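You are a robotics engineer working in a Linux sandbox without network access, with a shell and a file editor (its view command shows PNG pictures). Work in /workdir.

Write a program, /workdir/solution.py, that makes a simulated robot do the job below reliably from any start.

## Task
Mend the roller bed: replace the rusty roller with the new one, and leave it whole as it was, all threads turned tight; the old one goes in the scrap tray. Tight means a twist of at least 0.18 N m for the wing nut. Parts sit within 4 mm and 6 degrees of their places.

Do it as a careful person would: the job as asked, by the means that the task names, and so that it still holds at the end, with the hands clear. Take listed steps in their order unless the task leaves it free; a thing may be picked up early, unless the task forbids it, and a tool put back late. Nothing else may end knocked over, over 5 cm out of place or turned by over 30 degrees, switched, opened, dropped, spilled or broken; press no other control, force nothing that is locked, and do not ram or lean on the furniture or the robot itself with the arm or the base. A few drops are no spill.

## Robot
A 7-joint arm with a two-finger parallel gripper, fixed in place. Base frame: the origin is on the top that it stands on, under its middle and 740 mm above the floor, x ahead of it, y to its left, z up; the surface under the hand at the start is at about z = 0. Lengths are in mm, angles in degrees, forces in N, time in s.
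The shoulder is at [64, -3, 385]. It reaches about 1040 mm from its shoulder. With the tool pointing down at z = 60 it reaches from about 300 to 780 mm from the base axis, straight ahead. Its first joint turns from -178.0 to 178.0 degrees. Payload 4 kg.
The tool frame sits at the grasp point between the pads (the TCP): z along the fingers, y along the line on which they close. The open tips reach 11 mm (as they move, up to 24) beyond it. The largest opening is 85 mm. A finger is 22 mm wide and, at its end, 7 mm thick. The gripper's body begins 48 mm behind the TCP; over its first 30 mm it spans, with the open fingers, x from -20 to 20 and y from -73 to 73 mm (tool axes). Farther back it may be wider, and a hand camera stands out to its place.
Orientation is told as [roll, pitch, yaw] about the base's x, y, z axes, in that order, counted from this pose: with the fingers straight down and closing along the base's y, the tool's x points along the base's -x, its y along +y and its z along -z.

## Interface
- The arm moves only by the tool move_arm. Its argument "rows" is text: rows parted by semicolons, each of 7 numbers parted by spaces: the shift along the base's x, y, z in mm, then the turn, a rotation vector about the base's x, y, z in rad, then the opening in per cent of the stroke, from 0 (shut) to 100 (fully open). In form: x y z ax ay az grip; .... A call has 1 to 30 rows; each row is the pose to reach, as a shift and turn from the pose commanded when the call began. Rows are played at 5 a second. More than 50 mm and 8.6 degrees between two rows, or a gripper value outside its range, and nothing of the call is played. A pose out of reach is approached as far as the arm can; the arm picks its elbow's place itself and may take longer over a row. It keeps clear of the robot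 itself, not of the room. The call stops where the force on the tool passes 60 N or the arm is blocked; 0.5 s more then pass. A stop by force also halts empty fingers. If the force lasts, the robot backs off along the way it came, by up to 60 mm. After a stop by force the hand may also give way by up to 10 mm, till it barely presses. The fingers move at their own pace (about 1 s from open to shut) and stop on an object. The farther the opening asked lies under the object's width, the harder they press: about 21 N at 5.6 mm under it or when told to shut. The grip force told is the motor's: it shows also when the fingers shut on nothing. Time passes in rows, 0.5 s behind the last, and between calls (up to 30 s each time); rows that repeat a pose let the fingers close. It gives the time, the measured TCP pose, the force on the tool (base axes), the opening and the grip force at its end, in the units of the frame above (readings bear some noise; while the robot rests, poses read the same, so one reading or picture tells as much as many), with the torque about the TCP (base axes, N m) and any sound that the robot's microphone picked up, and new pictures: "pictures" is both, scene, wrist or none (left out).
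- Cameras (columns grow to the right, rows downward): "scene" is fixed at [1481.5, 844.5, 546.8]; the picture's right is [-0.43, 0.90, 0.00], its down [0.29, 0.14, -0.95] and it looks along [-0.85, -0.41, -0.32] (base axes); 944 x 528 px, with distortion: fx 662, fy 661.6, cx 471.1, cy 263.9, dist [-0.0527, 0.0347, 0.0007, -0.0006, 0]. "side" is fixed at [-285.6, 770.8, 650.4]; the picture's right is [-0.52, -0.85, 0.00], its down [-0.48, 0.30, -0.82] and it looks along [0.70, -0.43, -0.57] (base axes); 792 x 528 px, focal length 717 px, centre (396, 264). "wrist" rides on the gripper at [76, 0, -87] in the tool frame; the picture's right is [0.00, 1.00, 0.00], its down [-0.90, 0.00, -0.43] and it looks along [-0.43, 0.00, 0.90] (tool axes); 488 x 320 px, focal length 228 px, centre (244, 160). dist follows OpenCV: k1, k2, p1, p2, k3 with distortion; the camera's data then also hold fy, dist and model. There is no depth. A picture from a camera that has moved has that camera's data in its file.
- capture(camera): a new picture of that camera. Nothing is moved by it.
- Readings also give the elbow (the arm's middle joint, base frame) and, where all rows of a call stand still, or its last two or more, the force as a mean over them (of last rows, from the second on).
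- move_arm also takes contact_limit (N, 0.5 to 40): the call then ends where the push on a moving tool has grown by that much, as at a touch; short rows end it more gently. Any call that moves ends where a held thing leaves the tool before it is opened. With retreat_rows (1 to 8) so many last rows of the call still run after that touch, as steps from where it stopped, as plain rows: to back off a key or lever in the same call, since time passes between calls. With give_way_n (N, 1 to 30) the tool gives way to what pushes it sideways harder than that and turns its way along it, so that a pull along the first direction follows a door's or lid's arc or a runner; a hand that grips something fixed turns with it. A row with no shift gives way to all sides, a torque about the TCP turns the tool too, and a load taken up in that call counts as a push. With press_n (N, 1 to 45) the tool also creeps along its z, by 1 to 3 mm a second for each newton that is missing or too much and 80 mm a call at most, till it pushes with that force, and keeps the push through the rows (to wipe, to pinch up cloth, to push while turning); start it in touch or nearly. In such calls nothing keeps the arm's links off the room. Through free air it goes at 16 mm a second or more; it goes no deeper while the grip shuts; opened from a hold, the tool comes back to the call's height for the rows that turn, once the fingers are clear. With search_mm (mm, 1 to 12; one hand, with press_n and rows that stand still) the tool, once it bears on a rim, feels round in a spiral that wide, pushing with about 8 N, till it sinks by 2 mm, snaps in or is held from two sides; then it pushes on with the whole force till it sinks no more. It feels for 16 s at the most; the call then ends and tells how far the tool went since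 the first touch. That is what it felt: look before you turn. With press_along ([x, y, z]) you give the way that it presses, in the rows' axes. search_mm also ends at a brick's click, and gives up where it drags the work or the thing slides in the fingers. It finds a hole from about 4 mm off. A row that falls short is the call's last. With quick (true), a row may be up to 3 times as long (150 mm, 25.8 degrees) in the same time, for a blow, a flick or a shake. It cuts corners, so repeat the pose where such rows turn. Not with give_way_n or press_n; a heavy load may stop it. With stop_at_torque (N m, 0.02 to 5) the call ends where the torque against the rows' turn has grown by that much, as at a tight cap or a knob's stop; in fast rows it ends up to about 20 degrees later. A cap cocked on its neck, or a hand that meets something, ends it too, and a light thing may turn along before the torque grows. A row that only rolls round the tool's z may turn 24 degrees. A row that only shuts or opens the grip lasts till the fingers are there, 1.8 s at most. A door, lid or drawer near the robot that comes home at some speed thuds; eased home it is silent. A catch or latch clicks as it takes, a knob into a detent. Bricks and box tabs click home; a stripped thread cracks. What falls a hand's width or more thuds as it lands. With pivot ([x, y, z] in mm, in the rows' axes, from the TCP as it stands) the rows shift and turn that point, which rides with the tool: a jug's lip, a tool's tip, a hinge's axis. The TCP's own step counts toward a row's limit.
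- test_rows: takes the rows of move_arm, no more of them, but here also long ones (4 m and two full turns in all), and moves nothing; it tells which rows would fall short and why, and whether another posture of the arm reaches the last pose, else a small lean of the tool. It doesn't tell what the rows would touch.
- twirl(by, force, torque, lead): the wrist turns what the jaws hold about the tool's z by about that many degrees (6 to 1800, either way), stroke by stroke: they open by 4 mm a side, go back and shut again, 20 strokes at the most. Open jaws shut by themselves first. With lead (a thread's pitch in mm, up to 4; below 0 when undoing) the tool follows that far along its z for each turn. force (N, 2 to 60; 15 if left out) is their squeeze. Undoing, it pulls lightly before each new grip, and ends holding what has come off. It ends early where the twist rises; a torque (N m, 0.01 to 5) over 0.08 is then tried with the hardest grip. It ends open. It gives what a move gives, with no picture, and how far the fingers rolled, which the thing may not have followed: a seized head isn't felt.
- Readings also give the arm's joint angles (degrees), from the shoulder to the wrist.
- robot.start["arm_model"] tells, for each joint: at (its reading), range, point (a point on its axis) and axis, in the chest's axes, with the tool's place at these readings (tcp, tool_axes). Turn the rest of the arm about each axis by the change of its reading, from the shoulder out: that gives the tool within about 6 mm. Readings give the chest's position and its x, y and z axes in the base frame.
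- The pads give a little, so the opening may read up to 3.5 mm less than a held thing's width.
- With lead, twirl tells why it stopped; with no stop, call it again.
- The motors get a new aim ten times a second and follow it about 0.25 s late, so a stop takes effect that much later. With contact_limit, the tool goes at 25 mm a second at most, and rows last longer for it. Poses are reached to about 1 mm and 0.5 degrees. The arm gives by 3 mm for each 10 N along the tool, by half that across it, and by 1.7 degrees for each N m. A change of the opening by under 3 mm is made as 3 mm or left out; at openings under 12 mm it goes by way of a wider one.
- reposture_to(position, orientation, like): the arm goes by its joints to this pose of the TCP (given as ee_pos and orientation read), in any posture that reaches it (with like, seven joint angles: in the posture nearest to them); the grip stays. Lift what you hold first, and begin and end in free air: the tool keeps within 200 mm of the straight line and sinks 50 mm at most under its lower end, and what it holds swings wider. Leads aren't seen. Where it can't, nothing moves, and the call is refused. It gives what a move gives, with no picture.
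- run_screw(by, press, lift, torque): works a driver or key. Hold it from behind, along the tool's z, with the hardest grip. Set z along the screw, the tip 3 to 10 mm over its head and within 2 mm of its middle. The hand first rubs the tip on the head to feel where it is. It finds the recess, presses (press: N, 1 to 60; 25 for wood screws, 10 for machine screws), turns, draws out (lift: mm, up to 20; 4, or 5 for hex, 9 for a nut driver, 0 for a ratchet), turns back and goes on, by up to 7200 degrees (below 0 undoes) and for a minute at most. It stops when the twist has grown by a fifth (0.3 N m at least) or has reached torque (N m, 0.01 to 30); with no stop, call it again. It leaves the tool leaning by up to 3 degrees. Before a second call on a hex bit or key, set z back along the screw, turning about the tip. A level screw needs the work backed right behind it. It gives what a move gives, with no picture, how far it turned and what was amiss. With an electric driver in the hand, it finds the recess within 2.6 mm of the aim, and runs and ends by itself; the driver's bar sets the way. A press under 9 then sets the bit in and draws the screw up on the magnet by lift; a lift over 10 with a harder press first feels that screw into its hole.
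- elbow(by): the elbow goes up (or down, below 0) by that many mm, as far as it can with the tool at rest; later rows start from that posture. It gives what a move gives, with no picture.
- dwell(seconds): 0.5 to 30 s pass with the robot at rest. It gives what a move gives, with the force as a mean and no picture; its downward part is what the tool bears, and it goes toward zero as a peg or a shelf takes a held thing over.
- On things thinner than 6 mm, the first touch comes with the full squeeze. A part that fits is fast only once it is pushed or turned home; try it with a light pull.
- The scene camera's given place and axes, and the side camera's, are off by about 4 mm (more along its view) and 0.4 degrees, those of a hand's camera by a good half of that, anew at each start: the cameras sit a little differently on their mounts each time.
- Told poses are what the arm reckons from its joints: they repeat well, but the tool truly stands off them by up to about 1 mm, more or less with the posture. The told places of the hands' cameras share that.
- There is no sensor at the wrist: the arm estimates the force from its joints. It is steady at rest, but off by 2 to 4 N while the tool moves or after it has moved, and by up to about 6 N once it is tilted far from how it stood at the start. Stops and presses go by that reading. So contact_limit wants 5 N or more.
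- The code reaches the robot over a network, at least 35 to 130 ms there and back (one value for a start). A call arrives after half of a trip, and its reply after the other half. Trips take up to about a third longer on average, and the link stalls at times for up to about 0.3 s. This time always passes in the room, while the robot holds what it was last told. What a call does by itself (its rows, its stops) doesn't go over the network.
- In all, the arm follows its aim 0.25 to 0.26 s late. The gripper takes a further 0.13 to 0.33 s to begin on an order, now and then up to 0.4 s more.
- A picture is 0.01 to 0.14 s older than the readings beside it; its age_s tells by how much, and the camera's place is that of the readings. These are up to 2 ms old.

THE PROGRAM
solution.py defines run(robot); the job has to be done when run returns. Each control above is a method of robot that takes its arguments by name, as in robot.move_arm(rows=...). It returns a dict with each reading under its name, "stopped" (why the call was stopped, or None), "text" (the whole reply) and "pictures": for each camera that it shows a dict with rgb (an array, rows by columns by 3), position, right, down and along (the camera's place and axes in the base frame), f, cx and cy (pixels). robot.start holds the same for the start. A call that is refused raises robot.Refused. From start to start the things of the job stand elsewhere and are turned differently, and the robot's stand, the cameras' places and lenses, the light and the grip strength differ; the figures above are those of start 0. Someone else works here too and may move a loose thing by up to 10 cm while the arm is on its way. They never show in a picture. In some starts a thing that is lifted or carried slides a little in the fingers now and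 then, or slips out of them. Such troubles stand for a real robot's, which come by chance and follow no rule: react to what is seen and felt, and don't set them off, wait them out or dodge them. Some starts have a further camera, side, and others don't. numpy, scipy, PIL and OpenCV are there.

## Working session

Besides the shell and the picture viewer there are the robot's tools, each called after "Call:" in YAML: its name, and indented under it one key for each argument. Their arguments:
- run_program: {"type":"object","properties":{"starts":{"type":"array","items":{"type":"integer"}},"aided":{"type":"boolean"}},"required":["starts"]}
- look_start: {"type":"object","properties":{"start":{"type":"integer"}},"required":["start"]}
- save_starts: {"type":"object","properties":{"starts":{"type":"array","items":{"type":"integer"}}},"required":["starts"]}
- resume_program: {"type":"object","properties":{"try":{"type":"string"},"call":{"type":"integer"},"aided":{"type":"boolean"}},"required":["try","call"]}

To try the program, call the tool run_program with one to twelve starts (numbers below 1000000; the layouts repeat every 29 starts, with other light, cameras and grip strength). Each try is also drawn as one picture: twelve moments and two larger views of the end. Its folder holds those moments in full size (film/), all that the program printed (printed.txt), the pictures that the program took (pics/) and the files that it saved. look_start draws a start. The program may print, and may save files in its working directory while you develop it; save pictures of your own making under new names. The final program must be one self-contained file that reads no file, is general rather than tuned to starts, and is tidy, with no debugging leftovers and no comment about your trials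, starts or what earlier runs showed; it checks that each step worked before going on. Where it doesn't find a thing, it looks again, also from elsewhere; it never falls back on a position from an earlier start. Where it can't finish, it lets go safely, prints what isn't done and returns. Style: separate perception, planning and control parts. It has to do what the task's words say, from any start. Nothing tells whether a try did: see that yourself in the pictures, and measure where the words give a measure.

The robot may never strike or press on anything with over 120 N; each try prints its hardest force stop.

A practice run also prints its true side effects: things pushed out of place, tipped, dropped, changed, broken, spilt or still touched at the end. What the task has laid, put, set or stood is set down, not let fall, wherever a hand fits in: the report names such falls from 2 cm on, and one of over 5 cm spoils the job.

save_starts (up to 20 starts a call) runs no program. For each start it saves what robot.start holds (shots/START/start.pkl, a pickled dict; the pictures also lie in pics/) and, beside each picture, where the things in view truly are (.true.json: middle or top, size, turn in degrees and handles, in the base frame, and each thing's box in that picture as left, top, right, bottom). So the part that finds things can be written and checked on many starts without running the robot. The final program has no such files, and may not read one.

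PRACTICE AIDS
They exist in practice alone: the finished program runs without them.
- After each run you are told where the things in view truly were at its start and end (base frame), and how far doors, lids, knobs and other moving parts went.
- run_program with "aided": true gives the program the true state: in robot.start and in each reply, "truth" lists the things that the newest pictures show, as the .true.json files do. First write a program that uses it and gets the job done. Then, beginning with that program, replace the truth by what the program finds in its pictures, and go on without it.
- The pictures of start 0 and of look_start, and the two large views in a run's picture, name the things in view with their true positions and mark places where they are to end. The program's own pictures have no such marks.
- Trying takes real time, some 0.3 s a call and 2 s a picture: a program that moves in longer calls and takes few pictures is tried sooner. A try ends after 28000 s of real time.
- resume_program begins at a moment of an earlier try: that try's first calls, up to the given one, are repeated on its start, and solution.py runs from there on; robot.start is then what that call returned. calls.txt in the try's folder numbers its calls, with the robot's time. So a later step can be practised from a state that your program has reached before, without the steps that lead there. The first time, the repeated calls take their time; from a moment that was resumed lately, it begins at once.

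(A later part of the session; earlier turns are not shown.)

View /workdir/v/a.png

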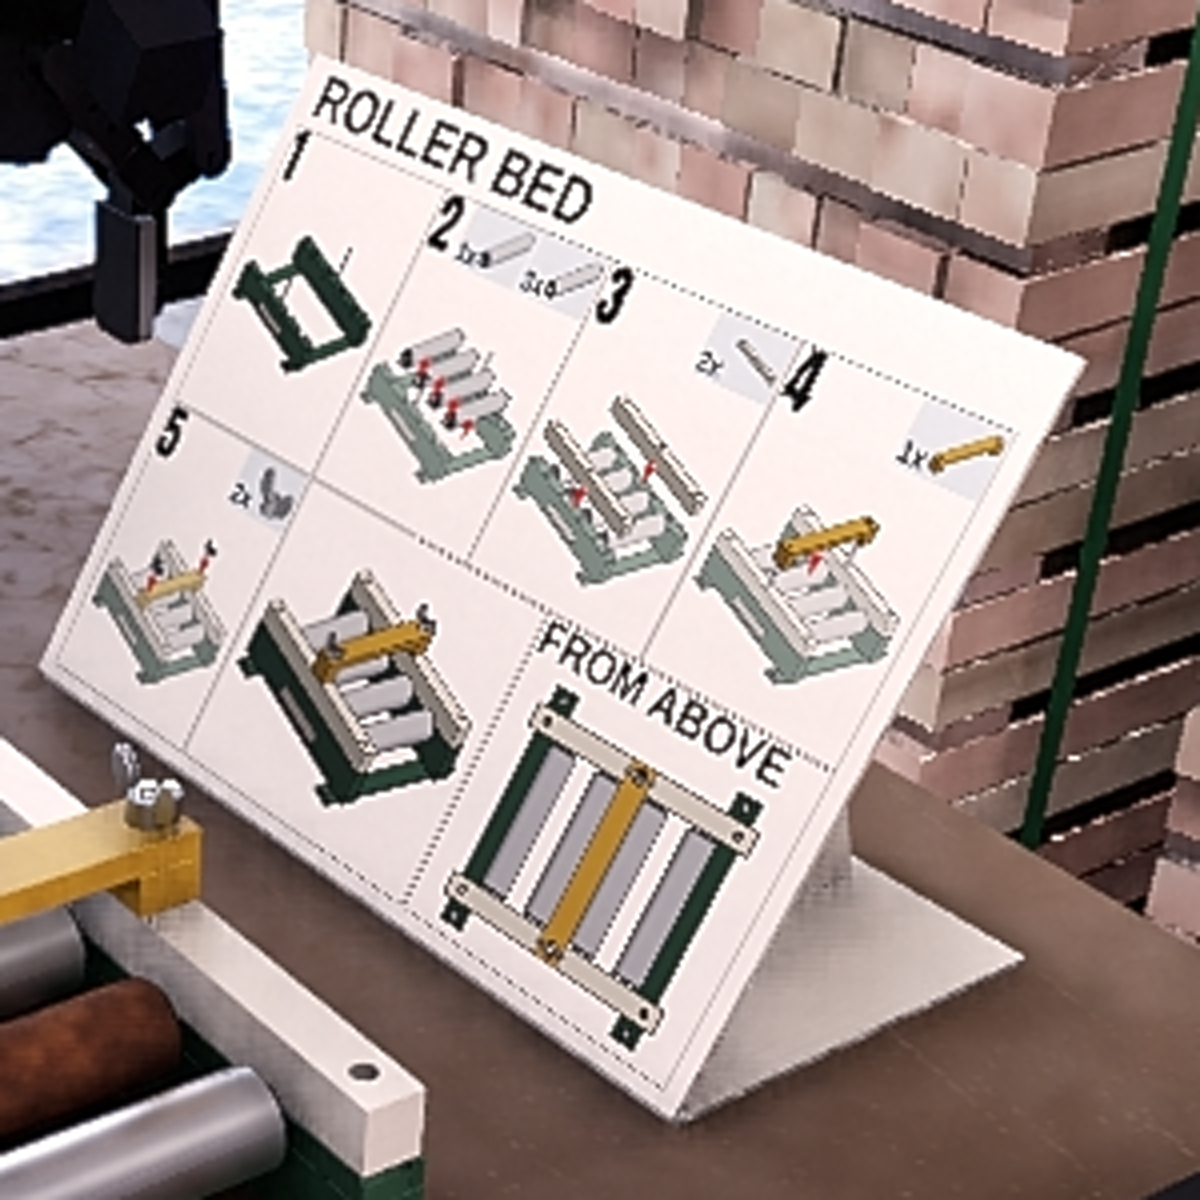

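View /workdir/v/b.png

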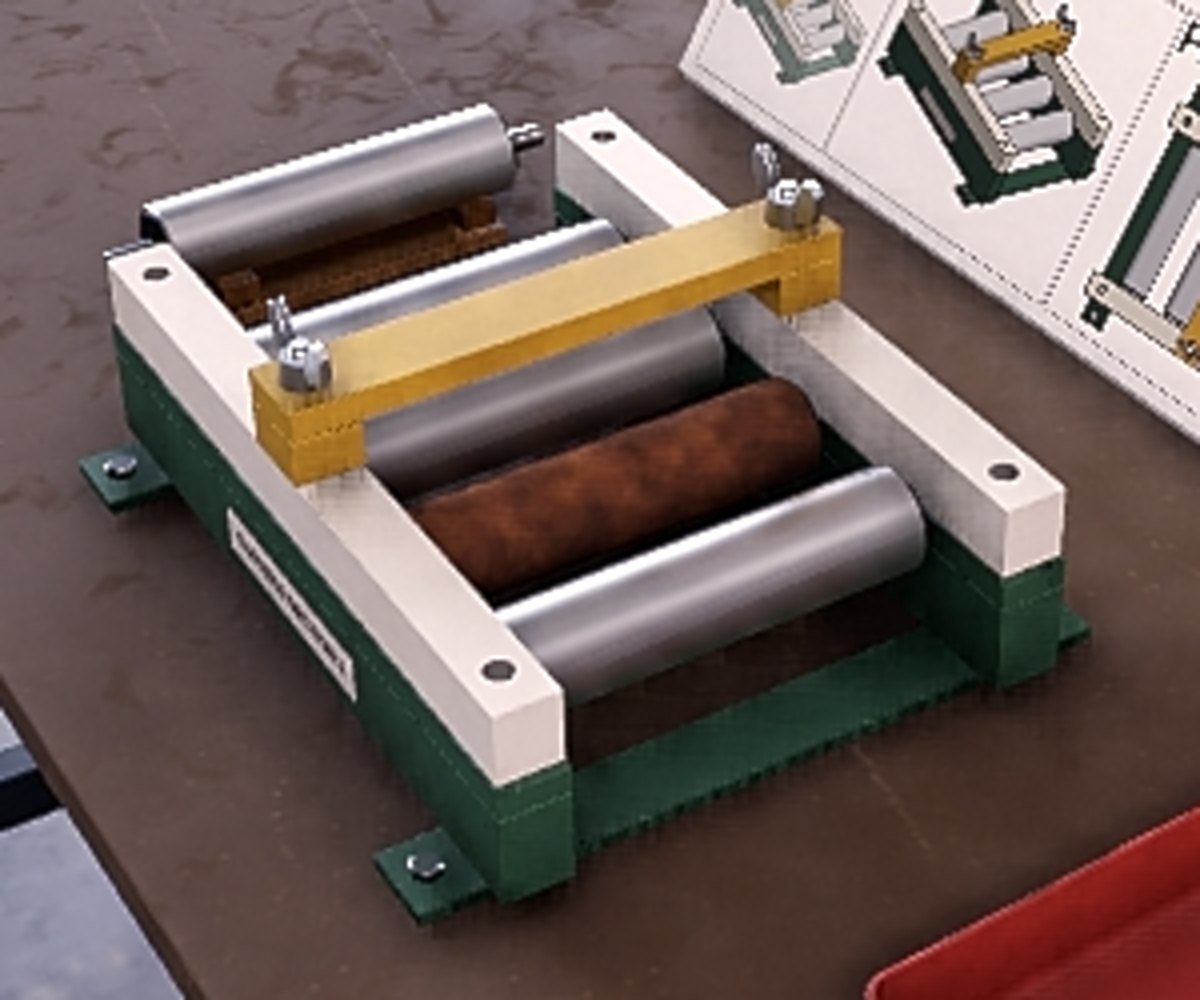

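```bash
cd /workdir; cat > mont.py <<'E'
import cv2,numpy as np,sys
def mont(files,cols,w,out,labels=None):
    ims=[]
    for i,f in enumerate(files):
        im=cv2.imread(f) if isinstance(f,str) else f
        if im is None: im=np.zeros((100,150,3),np.uint8)
        h=int(w*im.shape[0]/im.shape[1])
        im=cv2.resize(im,(w,h),interpolation=cv2.INTER_AREA if w<im.shape[1] else cv2.INTER_CUBIC)
        if labels: cv2.putText(im,str(labels[i]),(5,20),0,0.7,(0,255,255),2)
        ims.append(im)
    H=max(i.shape[0] for i in ims)
    ims=[np.pad(i,((0,H-i.shape[0]),(0,0),(0,0))) for i in ims]
    while len(ims)%cols: ims.append(np.zeros_like(ims[0]))
    cv2.imwrite(out,np.vstack([np.hstack(ims[i:i+cols]) for i in range(0,len(ims),cols)]))
E
python3 -c "
from mont import *
r=list(range(1,13))
mont(['shots/%d/pics/000_scene.png'%i for i in r],3,640,'v/a.png',r)
mont(['shots/%d/pics/000_side.png'%i for i in r],3,600,'v/b.png',r)
"
```

```text
(no output)
```

View /workdir/v/a.png

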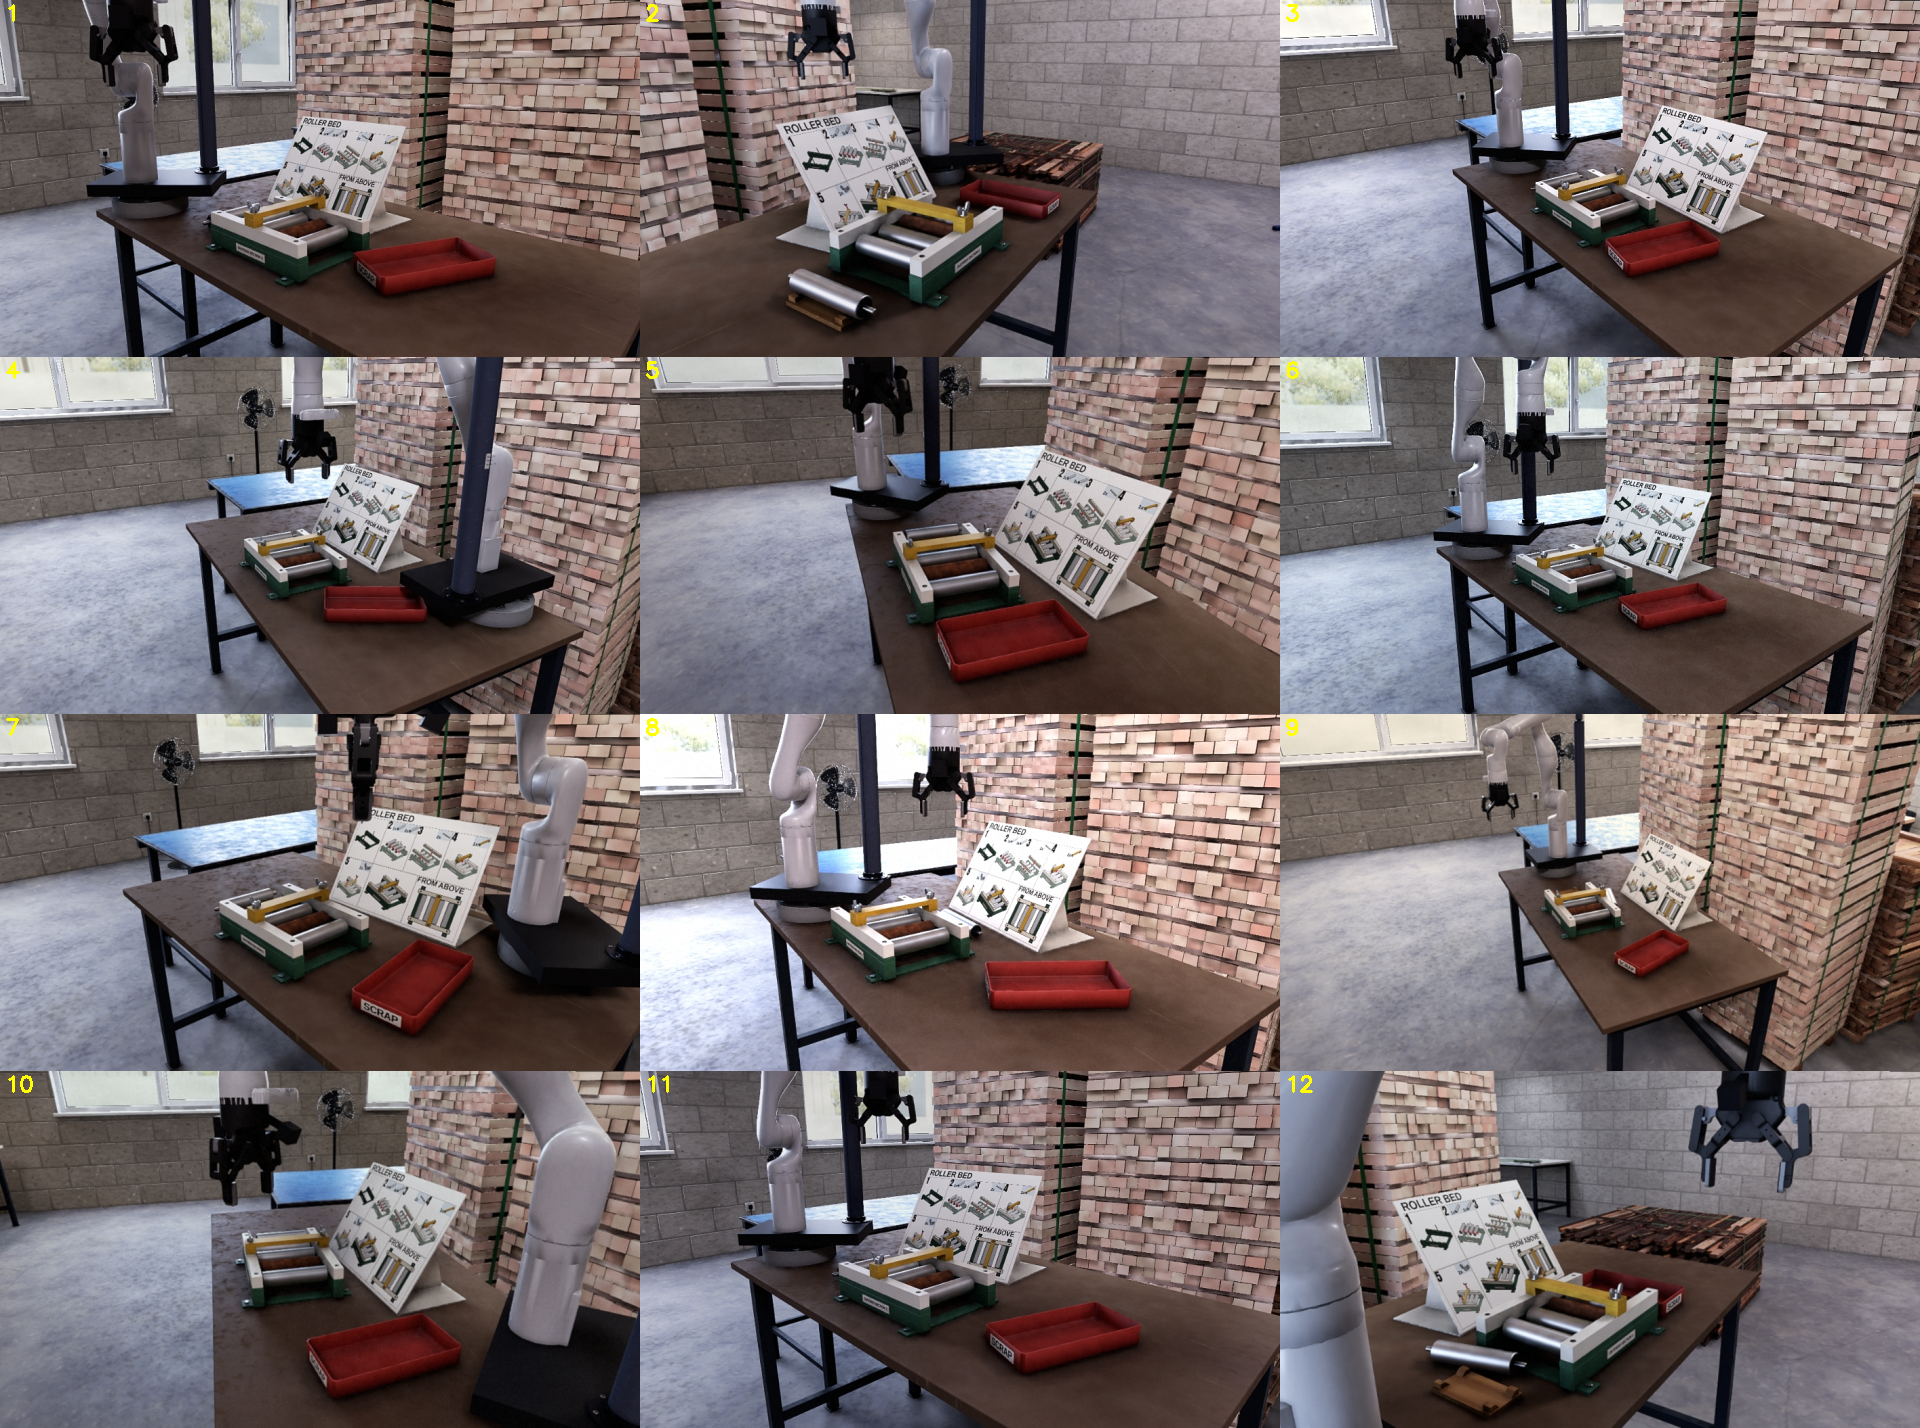

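View /workdir/v/b.png

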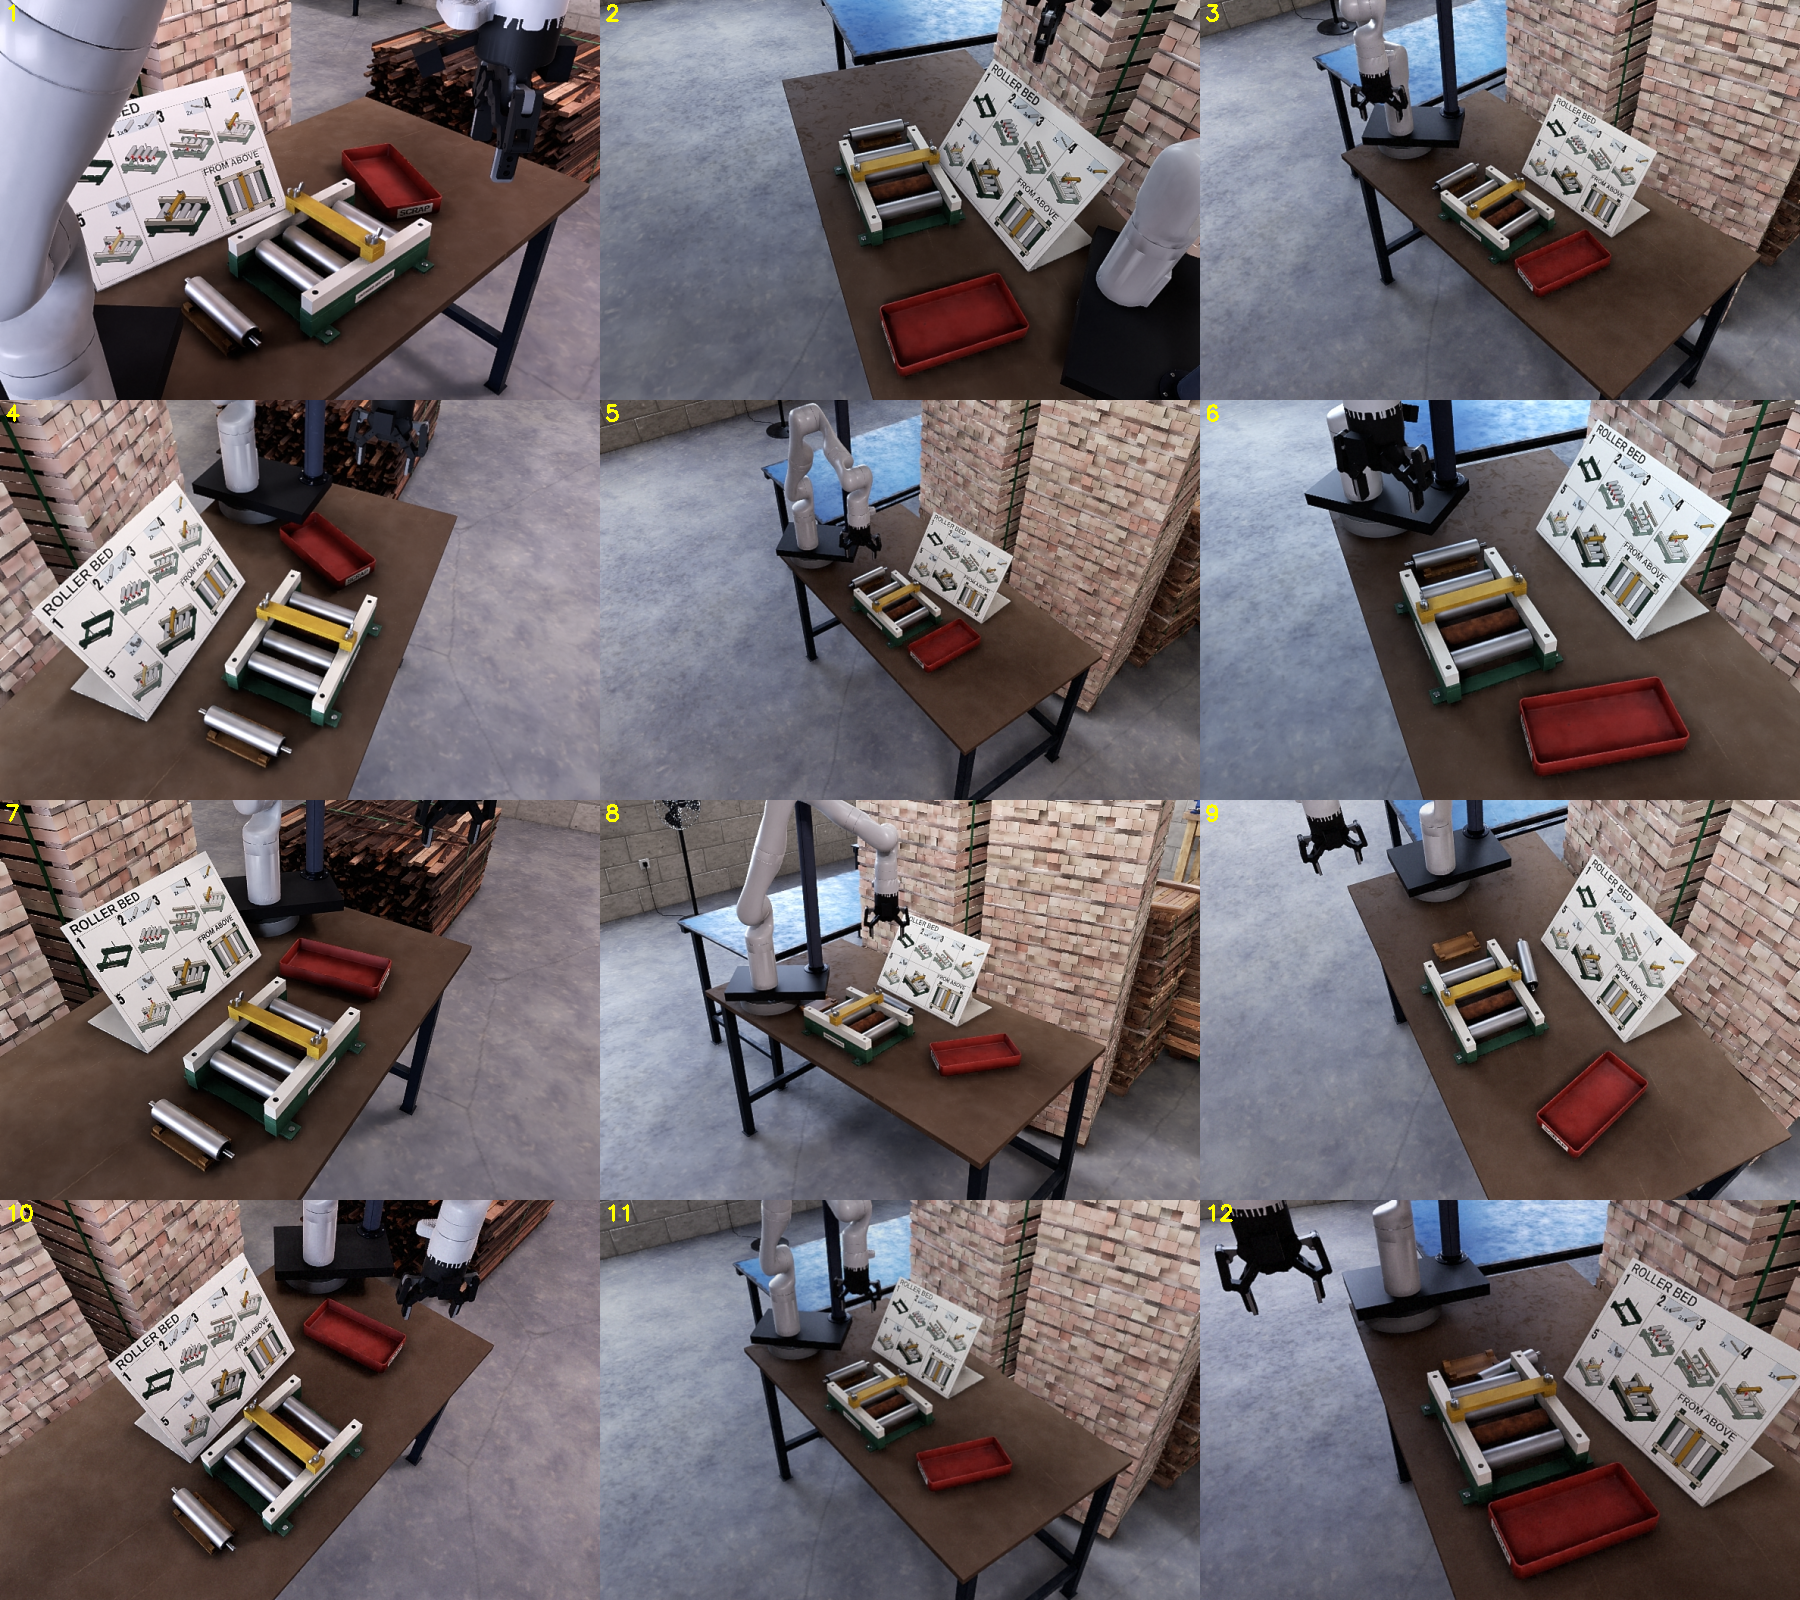

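```bash
cd /workdir; cat > util.py <<'E'
import json,pickle,numpy as np,cv2
def load(i):
    s=pickle.load(open('shots/%d/start.pkl'%i,'rb'))
    T={}
    for c in s['pictures']:
        for t in json.load(open('shots/%d/pics/000_%s.true.json'%(i,c)))['things']:
            T[(t['name'],tuple(t.get('centre',t.get('top'))))]=t
    return s,list(T.values())
def proj(p,P):
    P=np.asarray(P,float); d=P-np.asarray(p['position'])
    x=d@np.asarray(p['right']);y=d@np.asarray(p['down']);z=d@np.asarray(p['along'])
    z=np.where(z>1,z,np.nan)
    x=x/z;y=y/z
    if 'dist' in p:
        k1,k2,p1,p2,k3=p['dist'][:5]; r2=x*x+y*y
        g=1+k1*r2+k2*r2*r2+k3*r2**3
        x,y=x*g+2*p1*x*y+p2*(r2+2*x*x),y*g+p1*(r2+2*y*y)+2*p2*x*y
    return np.stack([p['cx']+p['f']*x,p['cy']+p.get('fy',p['f'])*y],-1)
def ortho(p,c,yaw,z,xr,yr,res):
    a=np.radians(yaw);u=np.array([np.cos(a),np.sin(a),0]);v=np.array([-np.sin(a),np.cos(a),0])
    X,Y=np.meshgrid(np.arange(xr[0],xr[1],res),np.arange(yr[1],yr[0],-res))
    P=np.array([c[0],c[1],z])+X[...,None]*u+Y[...,None]*v
    q=np.nan_to_num(proj(p,P),nan=-10).astype(np.float32)
    return cv2.remap(p['rgb'],q[...,0],q[...,1],cv2.INTER_LINEAR)
E
python3 -c "
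from util import *
from mont import *
ims=[]
for i in range(29):
    s,T=load(i)
    b=[t for t in T if t['name']=='gauge bridge'][0]
    c=np.array(b['centre']);a=np.radians(b['yaw']);R=np.array([[np.cos(a),np.sin(a)],[-np.sin(a),np.cos(a)]])
    f=lambda p:(R@(np.array(p[:2])-c[:2])).round().astype(int).tolist()
    print(i,'robot',f([0,0]),'heading',-b['yaw'],[(t['name'],f(t['centre']),t['centre'][2],int((t['yaw']-b['yaw']+180)%360-180)) for t in T if t['name'] in('new roller','scrap tray','leaflet')],{k:(p['rgb'].shape[:2],p.get('model'),round(p['f'])) for k,p in s['pictures'].items()})
    im=ortho(s['pictures']['side'],c,b['yaw'],0,(-800,900),(-300,700),2.5)[...,::-1].copy()
    r=f([0,0]);cv2.circle(im,(int((r[0]+800)/2.5),int((700-r[1])/2.5)),5,(0,255,0),-1);cv2.circle(im,(int((r[0]+800)/2.5),int((700-r[1])/2.5)),int(780/2.5),(0,255,0),1)
    ims.append(im)
mont(ims[:15],3,640,'v/a.png',range(15));mont(ims[15:],3,640,'v/b.png',range(15,29))
"
```

```text
0 robot [450, 380] heading 180.0 [('new roller', [-233, 20], 27.0, 0), ('scrap tray', [322, 79], 20.0, 2), ('leaflet', [-80, 327], 133.0, 2)] {'scene': ((528, 944), 'radial', 662), 'wrist': ((320, 488), None, 228), 'side': ((528, 792), None, 717)}
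1 robot [-549, -70] heading -45.0 [('new roller', [-232, 20], 27.0, 0)] {'scene': ((528, 944), 'radial', 662), 'wrist': ((320, 488), None, 228), 'side': ((528, 792), None, 725)}
2 robot [500, 330] heading -135.0 [('new roller', [-232, 20], 27.0, 0), ('leaflet', [105, 262], 133.0, 7)] {'scene': ((528, 944), 'radial', 603), 'wrist': ((320, 488), None, 228), 'side': ((528, 792), None, 557)}
3 robot [-550, 30] heading -45.0 [('new roller', [-233, 19], 27.0, 0)] {'scene': ((528, 944), 'radial', 662), 'wrist': ((320, 488), None, 228), 'side': ((528, 792), None, 725)}
4 robot [450, 380] heading 180.0 [('new roller', [-233, 20], 27.0, 0), ('scrap tray', [320, 88], 20.0, -29)] {'scene': ((528, 944), 'radial', 662), 'wrist': ((320, 488), None, 228), 'side': ((528, 792), None, 600)}
5 robot [-549, -70] heading -45.0 [('new roller', [-232, 20], 27.0, 0)] {'scene': ((528, 944), 'radial', 578), 'wrist': ((320, 488), None, 228), 'side': ((528, 792), None, 725)}
6 robot [-500, -70] heading -45.0 [('new roller', [-232, 20], 27.0, 0)] {'scene': ((528, 944), 'radial', 662), 'wrist': ((320, 488), None, 228), 'side': ((528, 792), None, 691)}
7 robot [450, 380] heading -135.0 [('new roller', [-233, 21], 27.0, 0), ('scrap tray', [327, 55], 20.0, 9)] {'scene': ((528, 944), 'radial', 616), 'wrist': ((320, 488), None, 228), 'side': ((528, 792), None, 608)}
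8 robot [-400, -70] heading -45.0 [('new roller', [-21, 202], 19.0, -93), ('leaflet', [20, 366], 133.0, -4)] {'scene': ((528, 944), 'radial', 662), 'wrist': ((320, 488), None, 228), 'side': ((528, 792), None, 725)}
9 robot [-550, 80] heading -0.0 [('new roller', [-73, 172], 19.0, -106)] {'scene': ((528, 944), 'radial', 662), 'wrist': ((320, 488), None, 228), 'side': ((528, 792), None, 725)}
10 robot [550, 380] heading -135.0 [('new roller', [-232, 20], 27.0, 0), ('scrap tray', [399, 109], 20.0, 8)] {'scene': ((528, 944), 'radial', 606), 'wrist': ((320, 488), None, 228), 'side': ((528, 792), None, 586)}
11 robot [-550, -20] heading -45.0 [('new roller', [-233, 21], 27.0, 0), ('leaflet', [-136, 313], 133.0, 5)] {'scene': ((528, 944), 'radial', 662), 'wrist': ((320, 488), None, 228), 'side': ((528, 792), None, 725)}
12 robot [-550, -70] heading -0.0 [('new roller', [-176, 87], 19.0, 15)] {'scene': ((528, 944), 'radial', 662), 'wrist': ((320, 488), None, 228), 'side': ((528, 792), None, 654)}
13 robot [-500, 80] heading 45.0 [('new roller', [-232, 20], 27.0, 0)] {'scene': ((528, 944), 'radial', 662), 'wrist': ((320, 488), None, 228), 'side': ((528, 792), None, 725)}
14 robot [-500, -70] heading -45.0 [('new roller', [-233, 21], 27.0, 0), ('leaflet', [-86, 348], 133.0, 2)] {'scene': ((528, 944), 'radial', 662), 'wrist': ((320, 488), None, 228), 'side': ((528, 792), None, 714)}
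15 robot [-450, -70] heading -45.0 [('new roller', [-96, 191], 19.0, -68), ('leaflet', [49, 380], 133.0, 0)] {'scene': ((528, 944), 'radial', 662), 'wrist': ((320, 488), None, 228), 'side': ((528, 792), None, 725)}
16 robot [450, 380] heading -135.0 [('new roller', [-233, 21], 27.0, 0), ('scrap tray', [299, 50], 20.0, -11)] {'scene': ((528, 944), 'radial', 621), 'wrist': ((320, 488), None, 228), 'side': ((528, 792), None, 656)}
17 robot [-500, 330] heading -90.0 [('new roller', [-233, 20], 27.0, 0), ('leaflet', [-46, 332], 133.0, 3)] {'scene': ((528, 944), 'radial', 618), 'wrist': ((320, 488), None, 228), 'side': ((528, 792), None, 725)}
18 robot [500, 330] heading -135.0 [('new roller', [-232, 20], 27.0, 0), ('leaflet', [17, 308], 133.0, -7)] {'scene': ((528, 944), 'radial', 593), 'wrist': ((320, 488), None, 228), 'side': ((528, 792), None, 725)}
19 robot [550, 280] heading 135.0 [('new roller', [-233, 21], 27.0, 0), ('scrap tray', [310, 79], 20.0, 30)] {'scene': ((528, 944), 'radial', 607), 'wrist': ((320, 488), None, 228), 'side': ((528, 792), None, 692)}
20 robot [-500, -70] heading -45.0 [('new roller', [-182, -30], 22.0, 9), ('leaflet', [4, 341], 133.0, 5)] {'scene': ((528, 944), 'radial', 648), 'wrist': ((320, 488), None, 228), 'side': ((528, 792), None, 725)}
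21 robot [450, 380] heading -135.0 [('new roller', [-184, 79], 19.0, -174), ('scrap tray', [260, -21], 20.0, 8)] {'scene': ((528, 944), 'radial', 562), 'wrist': ((320, 488), None, 228), 'side': ((528, 792), None, 558)}
22 robot [450, 380] heading -135.0 [('new roller', [-233, 21], 27.0, 0), ('scrap tray', [286, 28], 20.0, 6), ('leaflet', [42, 352], 133.0, -3)] {'scene': ((528, 944), 'radial', 662), 'wrist': ((320, 488), None, 228), 'side': ((528, 792), None, 725)}
23 robot [-450, -70] heading 45.0 [('new roller', [-175, 85], 19.0, -174)] {'scene': ((528, 944), 'radial', 662), 'wrist': ((320, 488), None, 228), 'side': ((528, 792), None, 677)}
24 robot [-550, -20] heading -0.0 [('new roller', [-175, -31], 19.0, -11)] {'scene': ((528, 944), 'radial', 609), 'wrist': ((320, 488), None, 228), 'side': ((528, 792), None, 725)}
25 robot [500, 330] heading 180.0 [('new roller', [-233, 20], 27.0, 0), ('leaflet', [96, 334], 133.0, 8)] {'scene': ((528, 944), 'radial', 613), 'wrist': ((320, 488), None, 228), 'side': ((528, 792), None, 591)}
26 robot [-500, 80] heading -45.0 [('new roller', [-9, 180], 19.0, 113)] {'scene': ((528, 944), 'radial', 662), 'wrist': ((320, 488), None, 228), 'side': ((528, 792), None, 725)}
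27 robot [-550, -20] heading -45.0 [('new roller', [-175, -8], 19.0, -177), ('leaflet', [-78, 307], 133.0, 9)] {'scene': ((528, 944), 'radial', 662), 'wrist': ((320, 488), None, 228), 'side': ((528, 792), None, 725)}
28 robot [450, 380] heading 180.0 [('new roller', [-233, 20], 27.0, 0), ('scrap tray', [283, 55], 20.0, -10)] {'scene': ((528, 944), 'radial', 659), 'wrist': ((320, 488), None, 228), 'side': ((528, 792), None, 725)}
```

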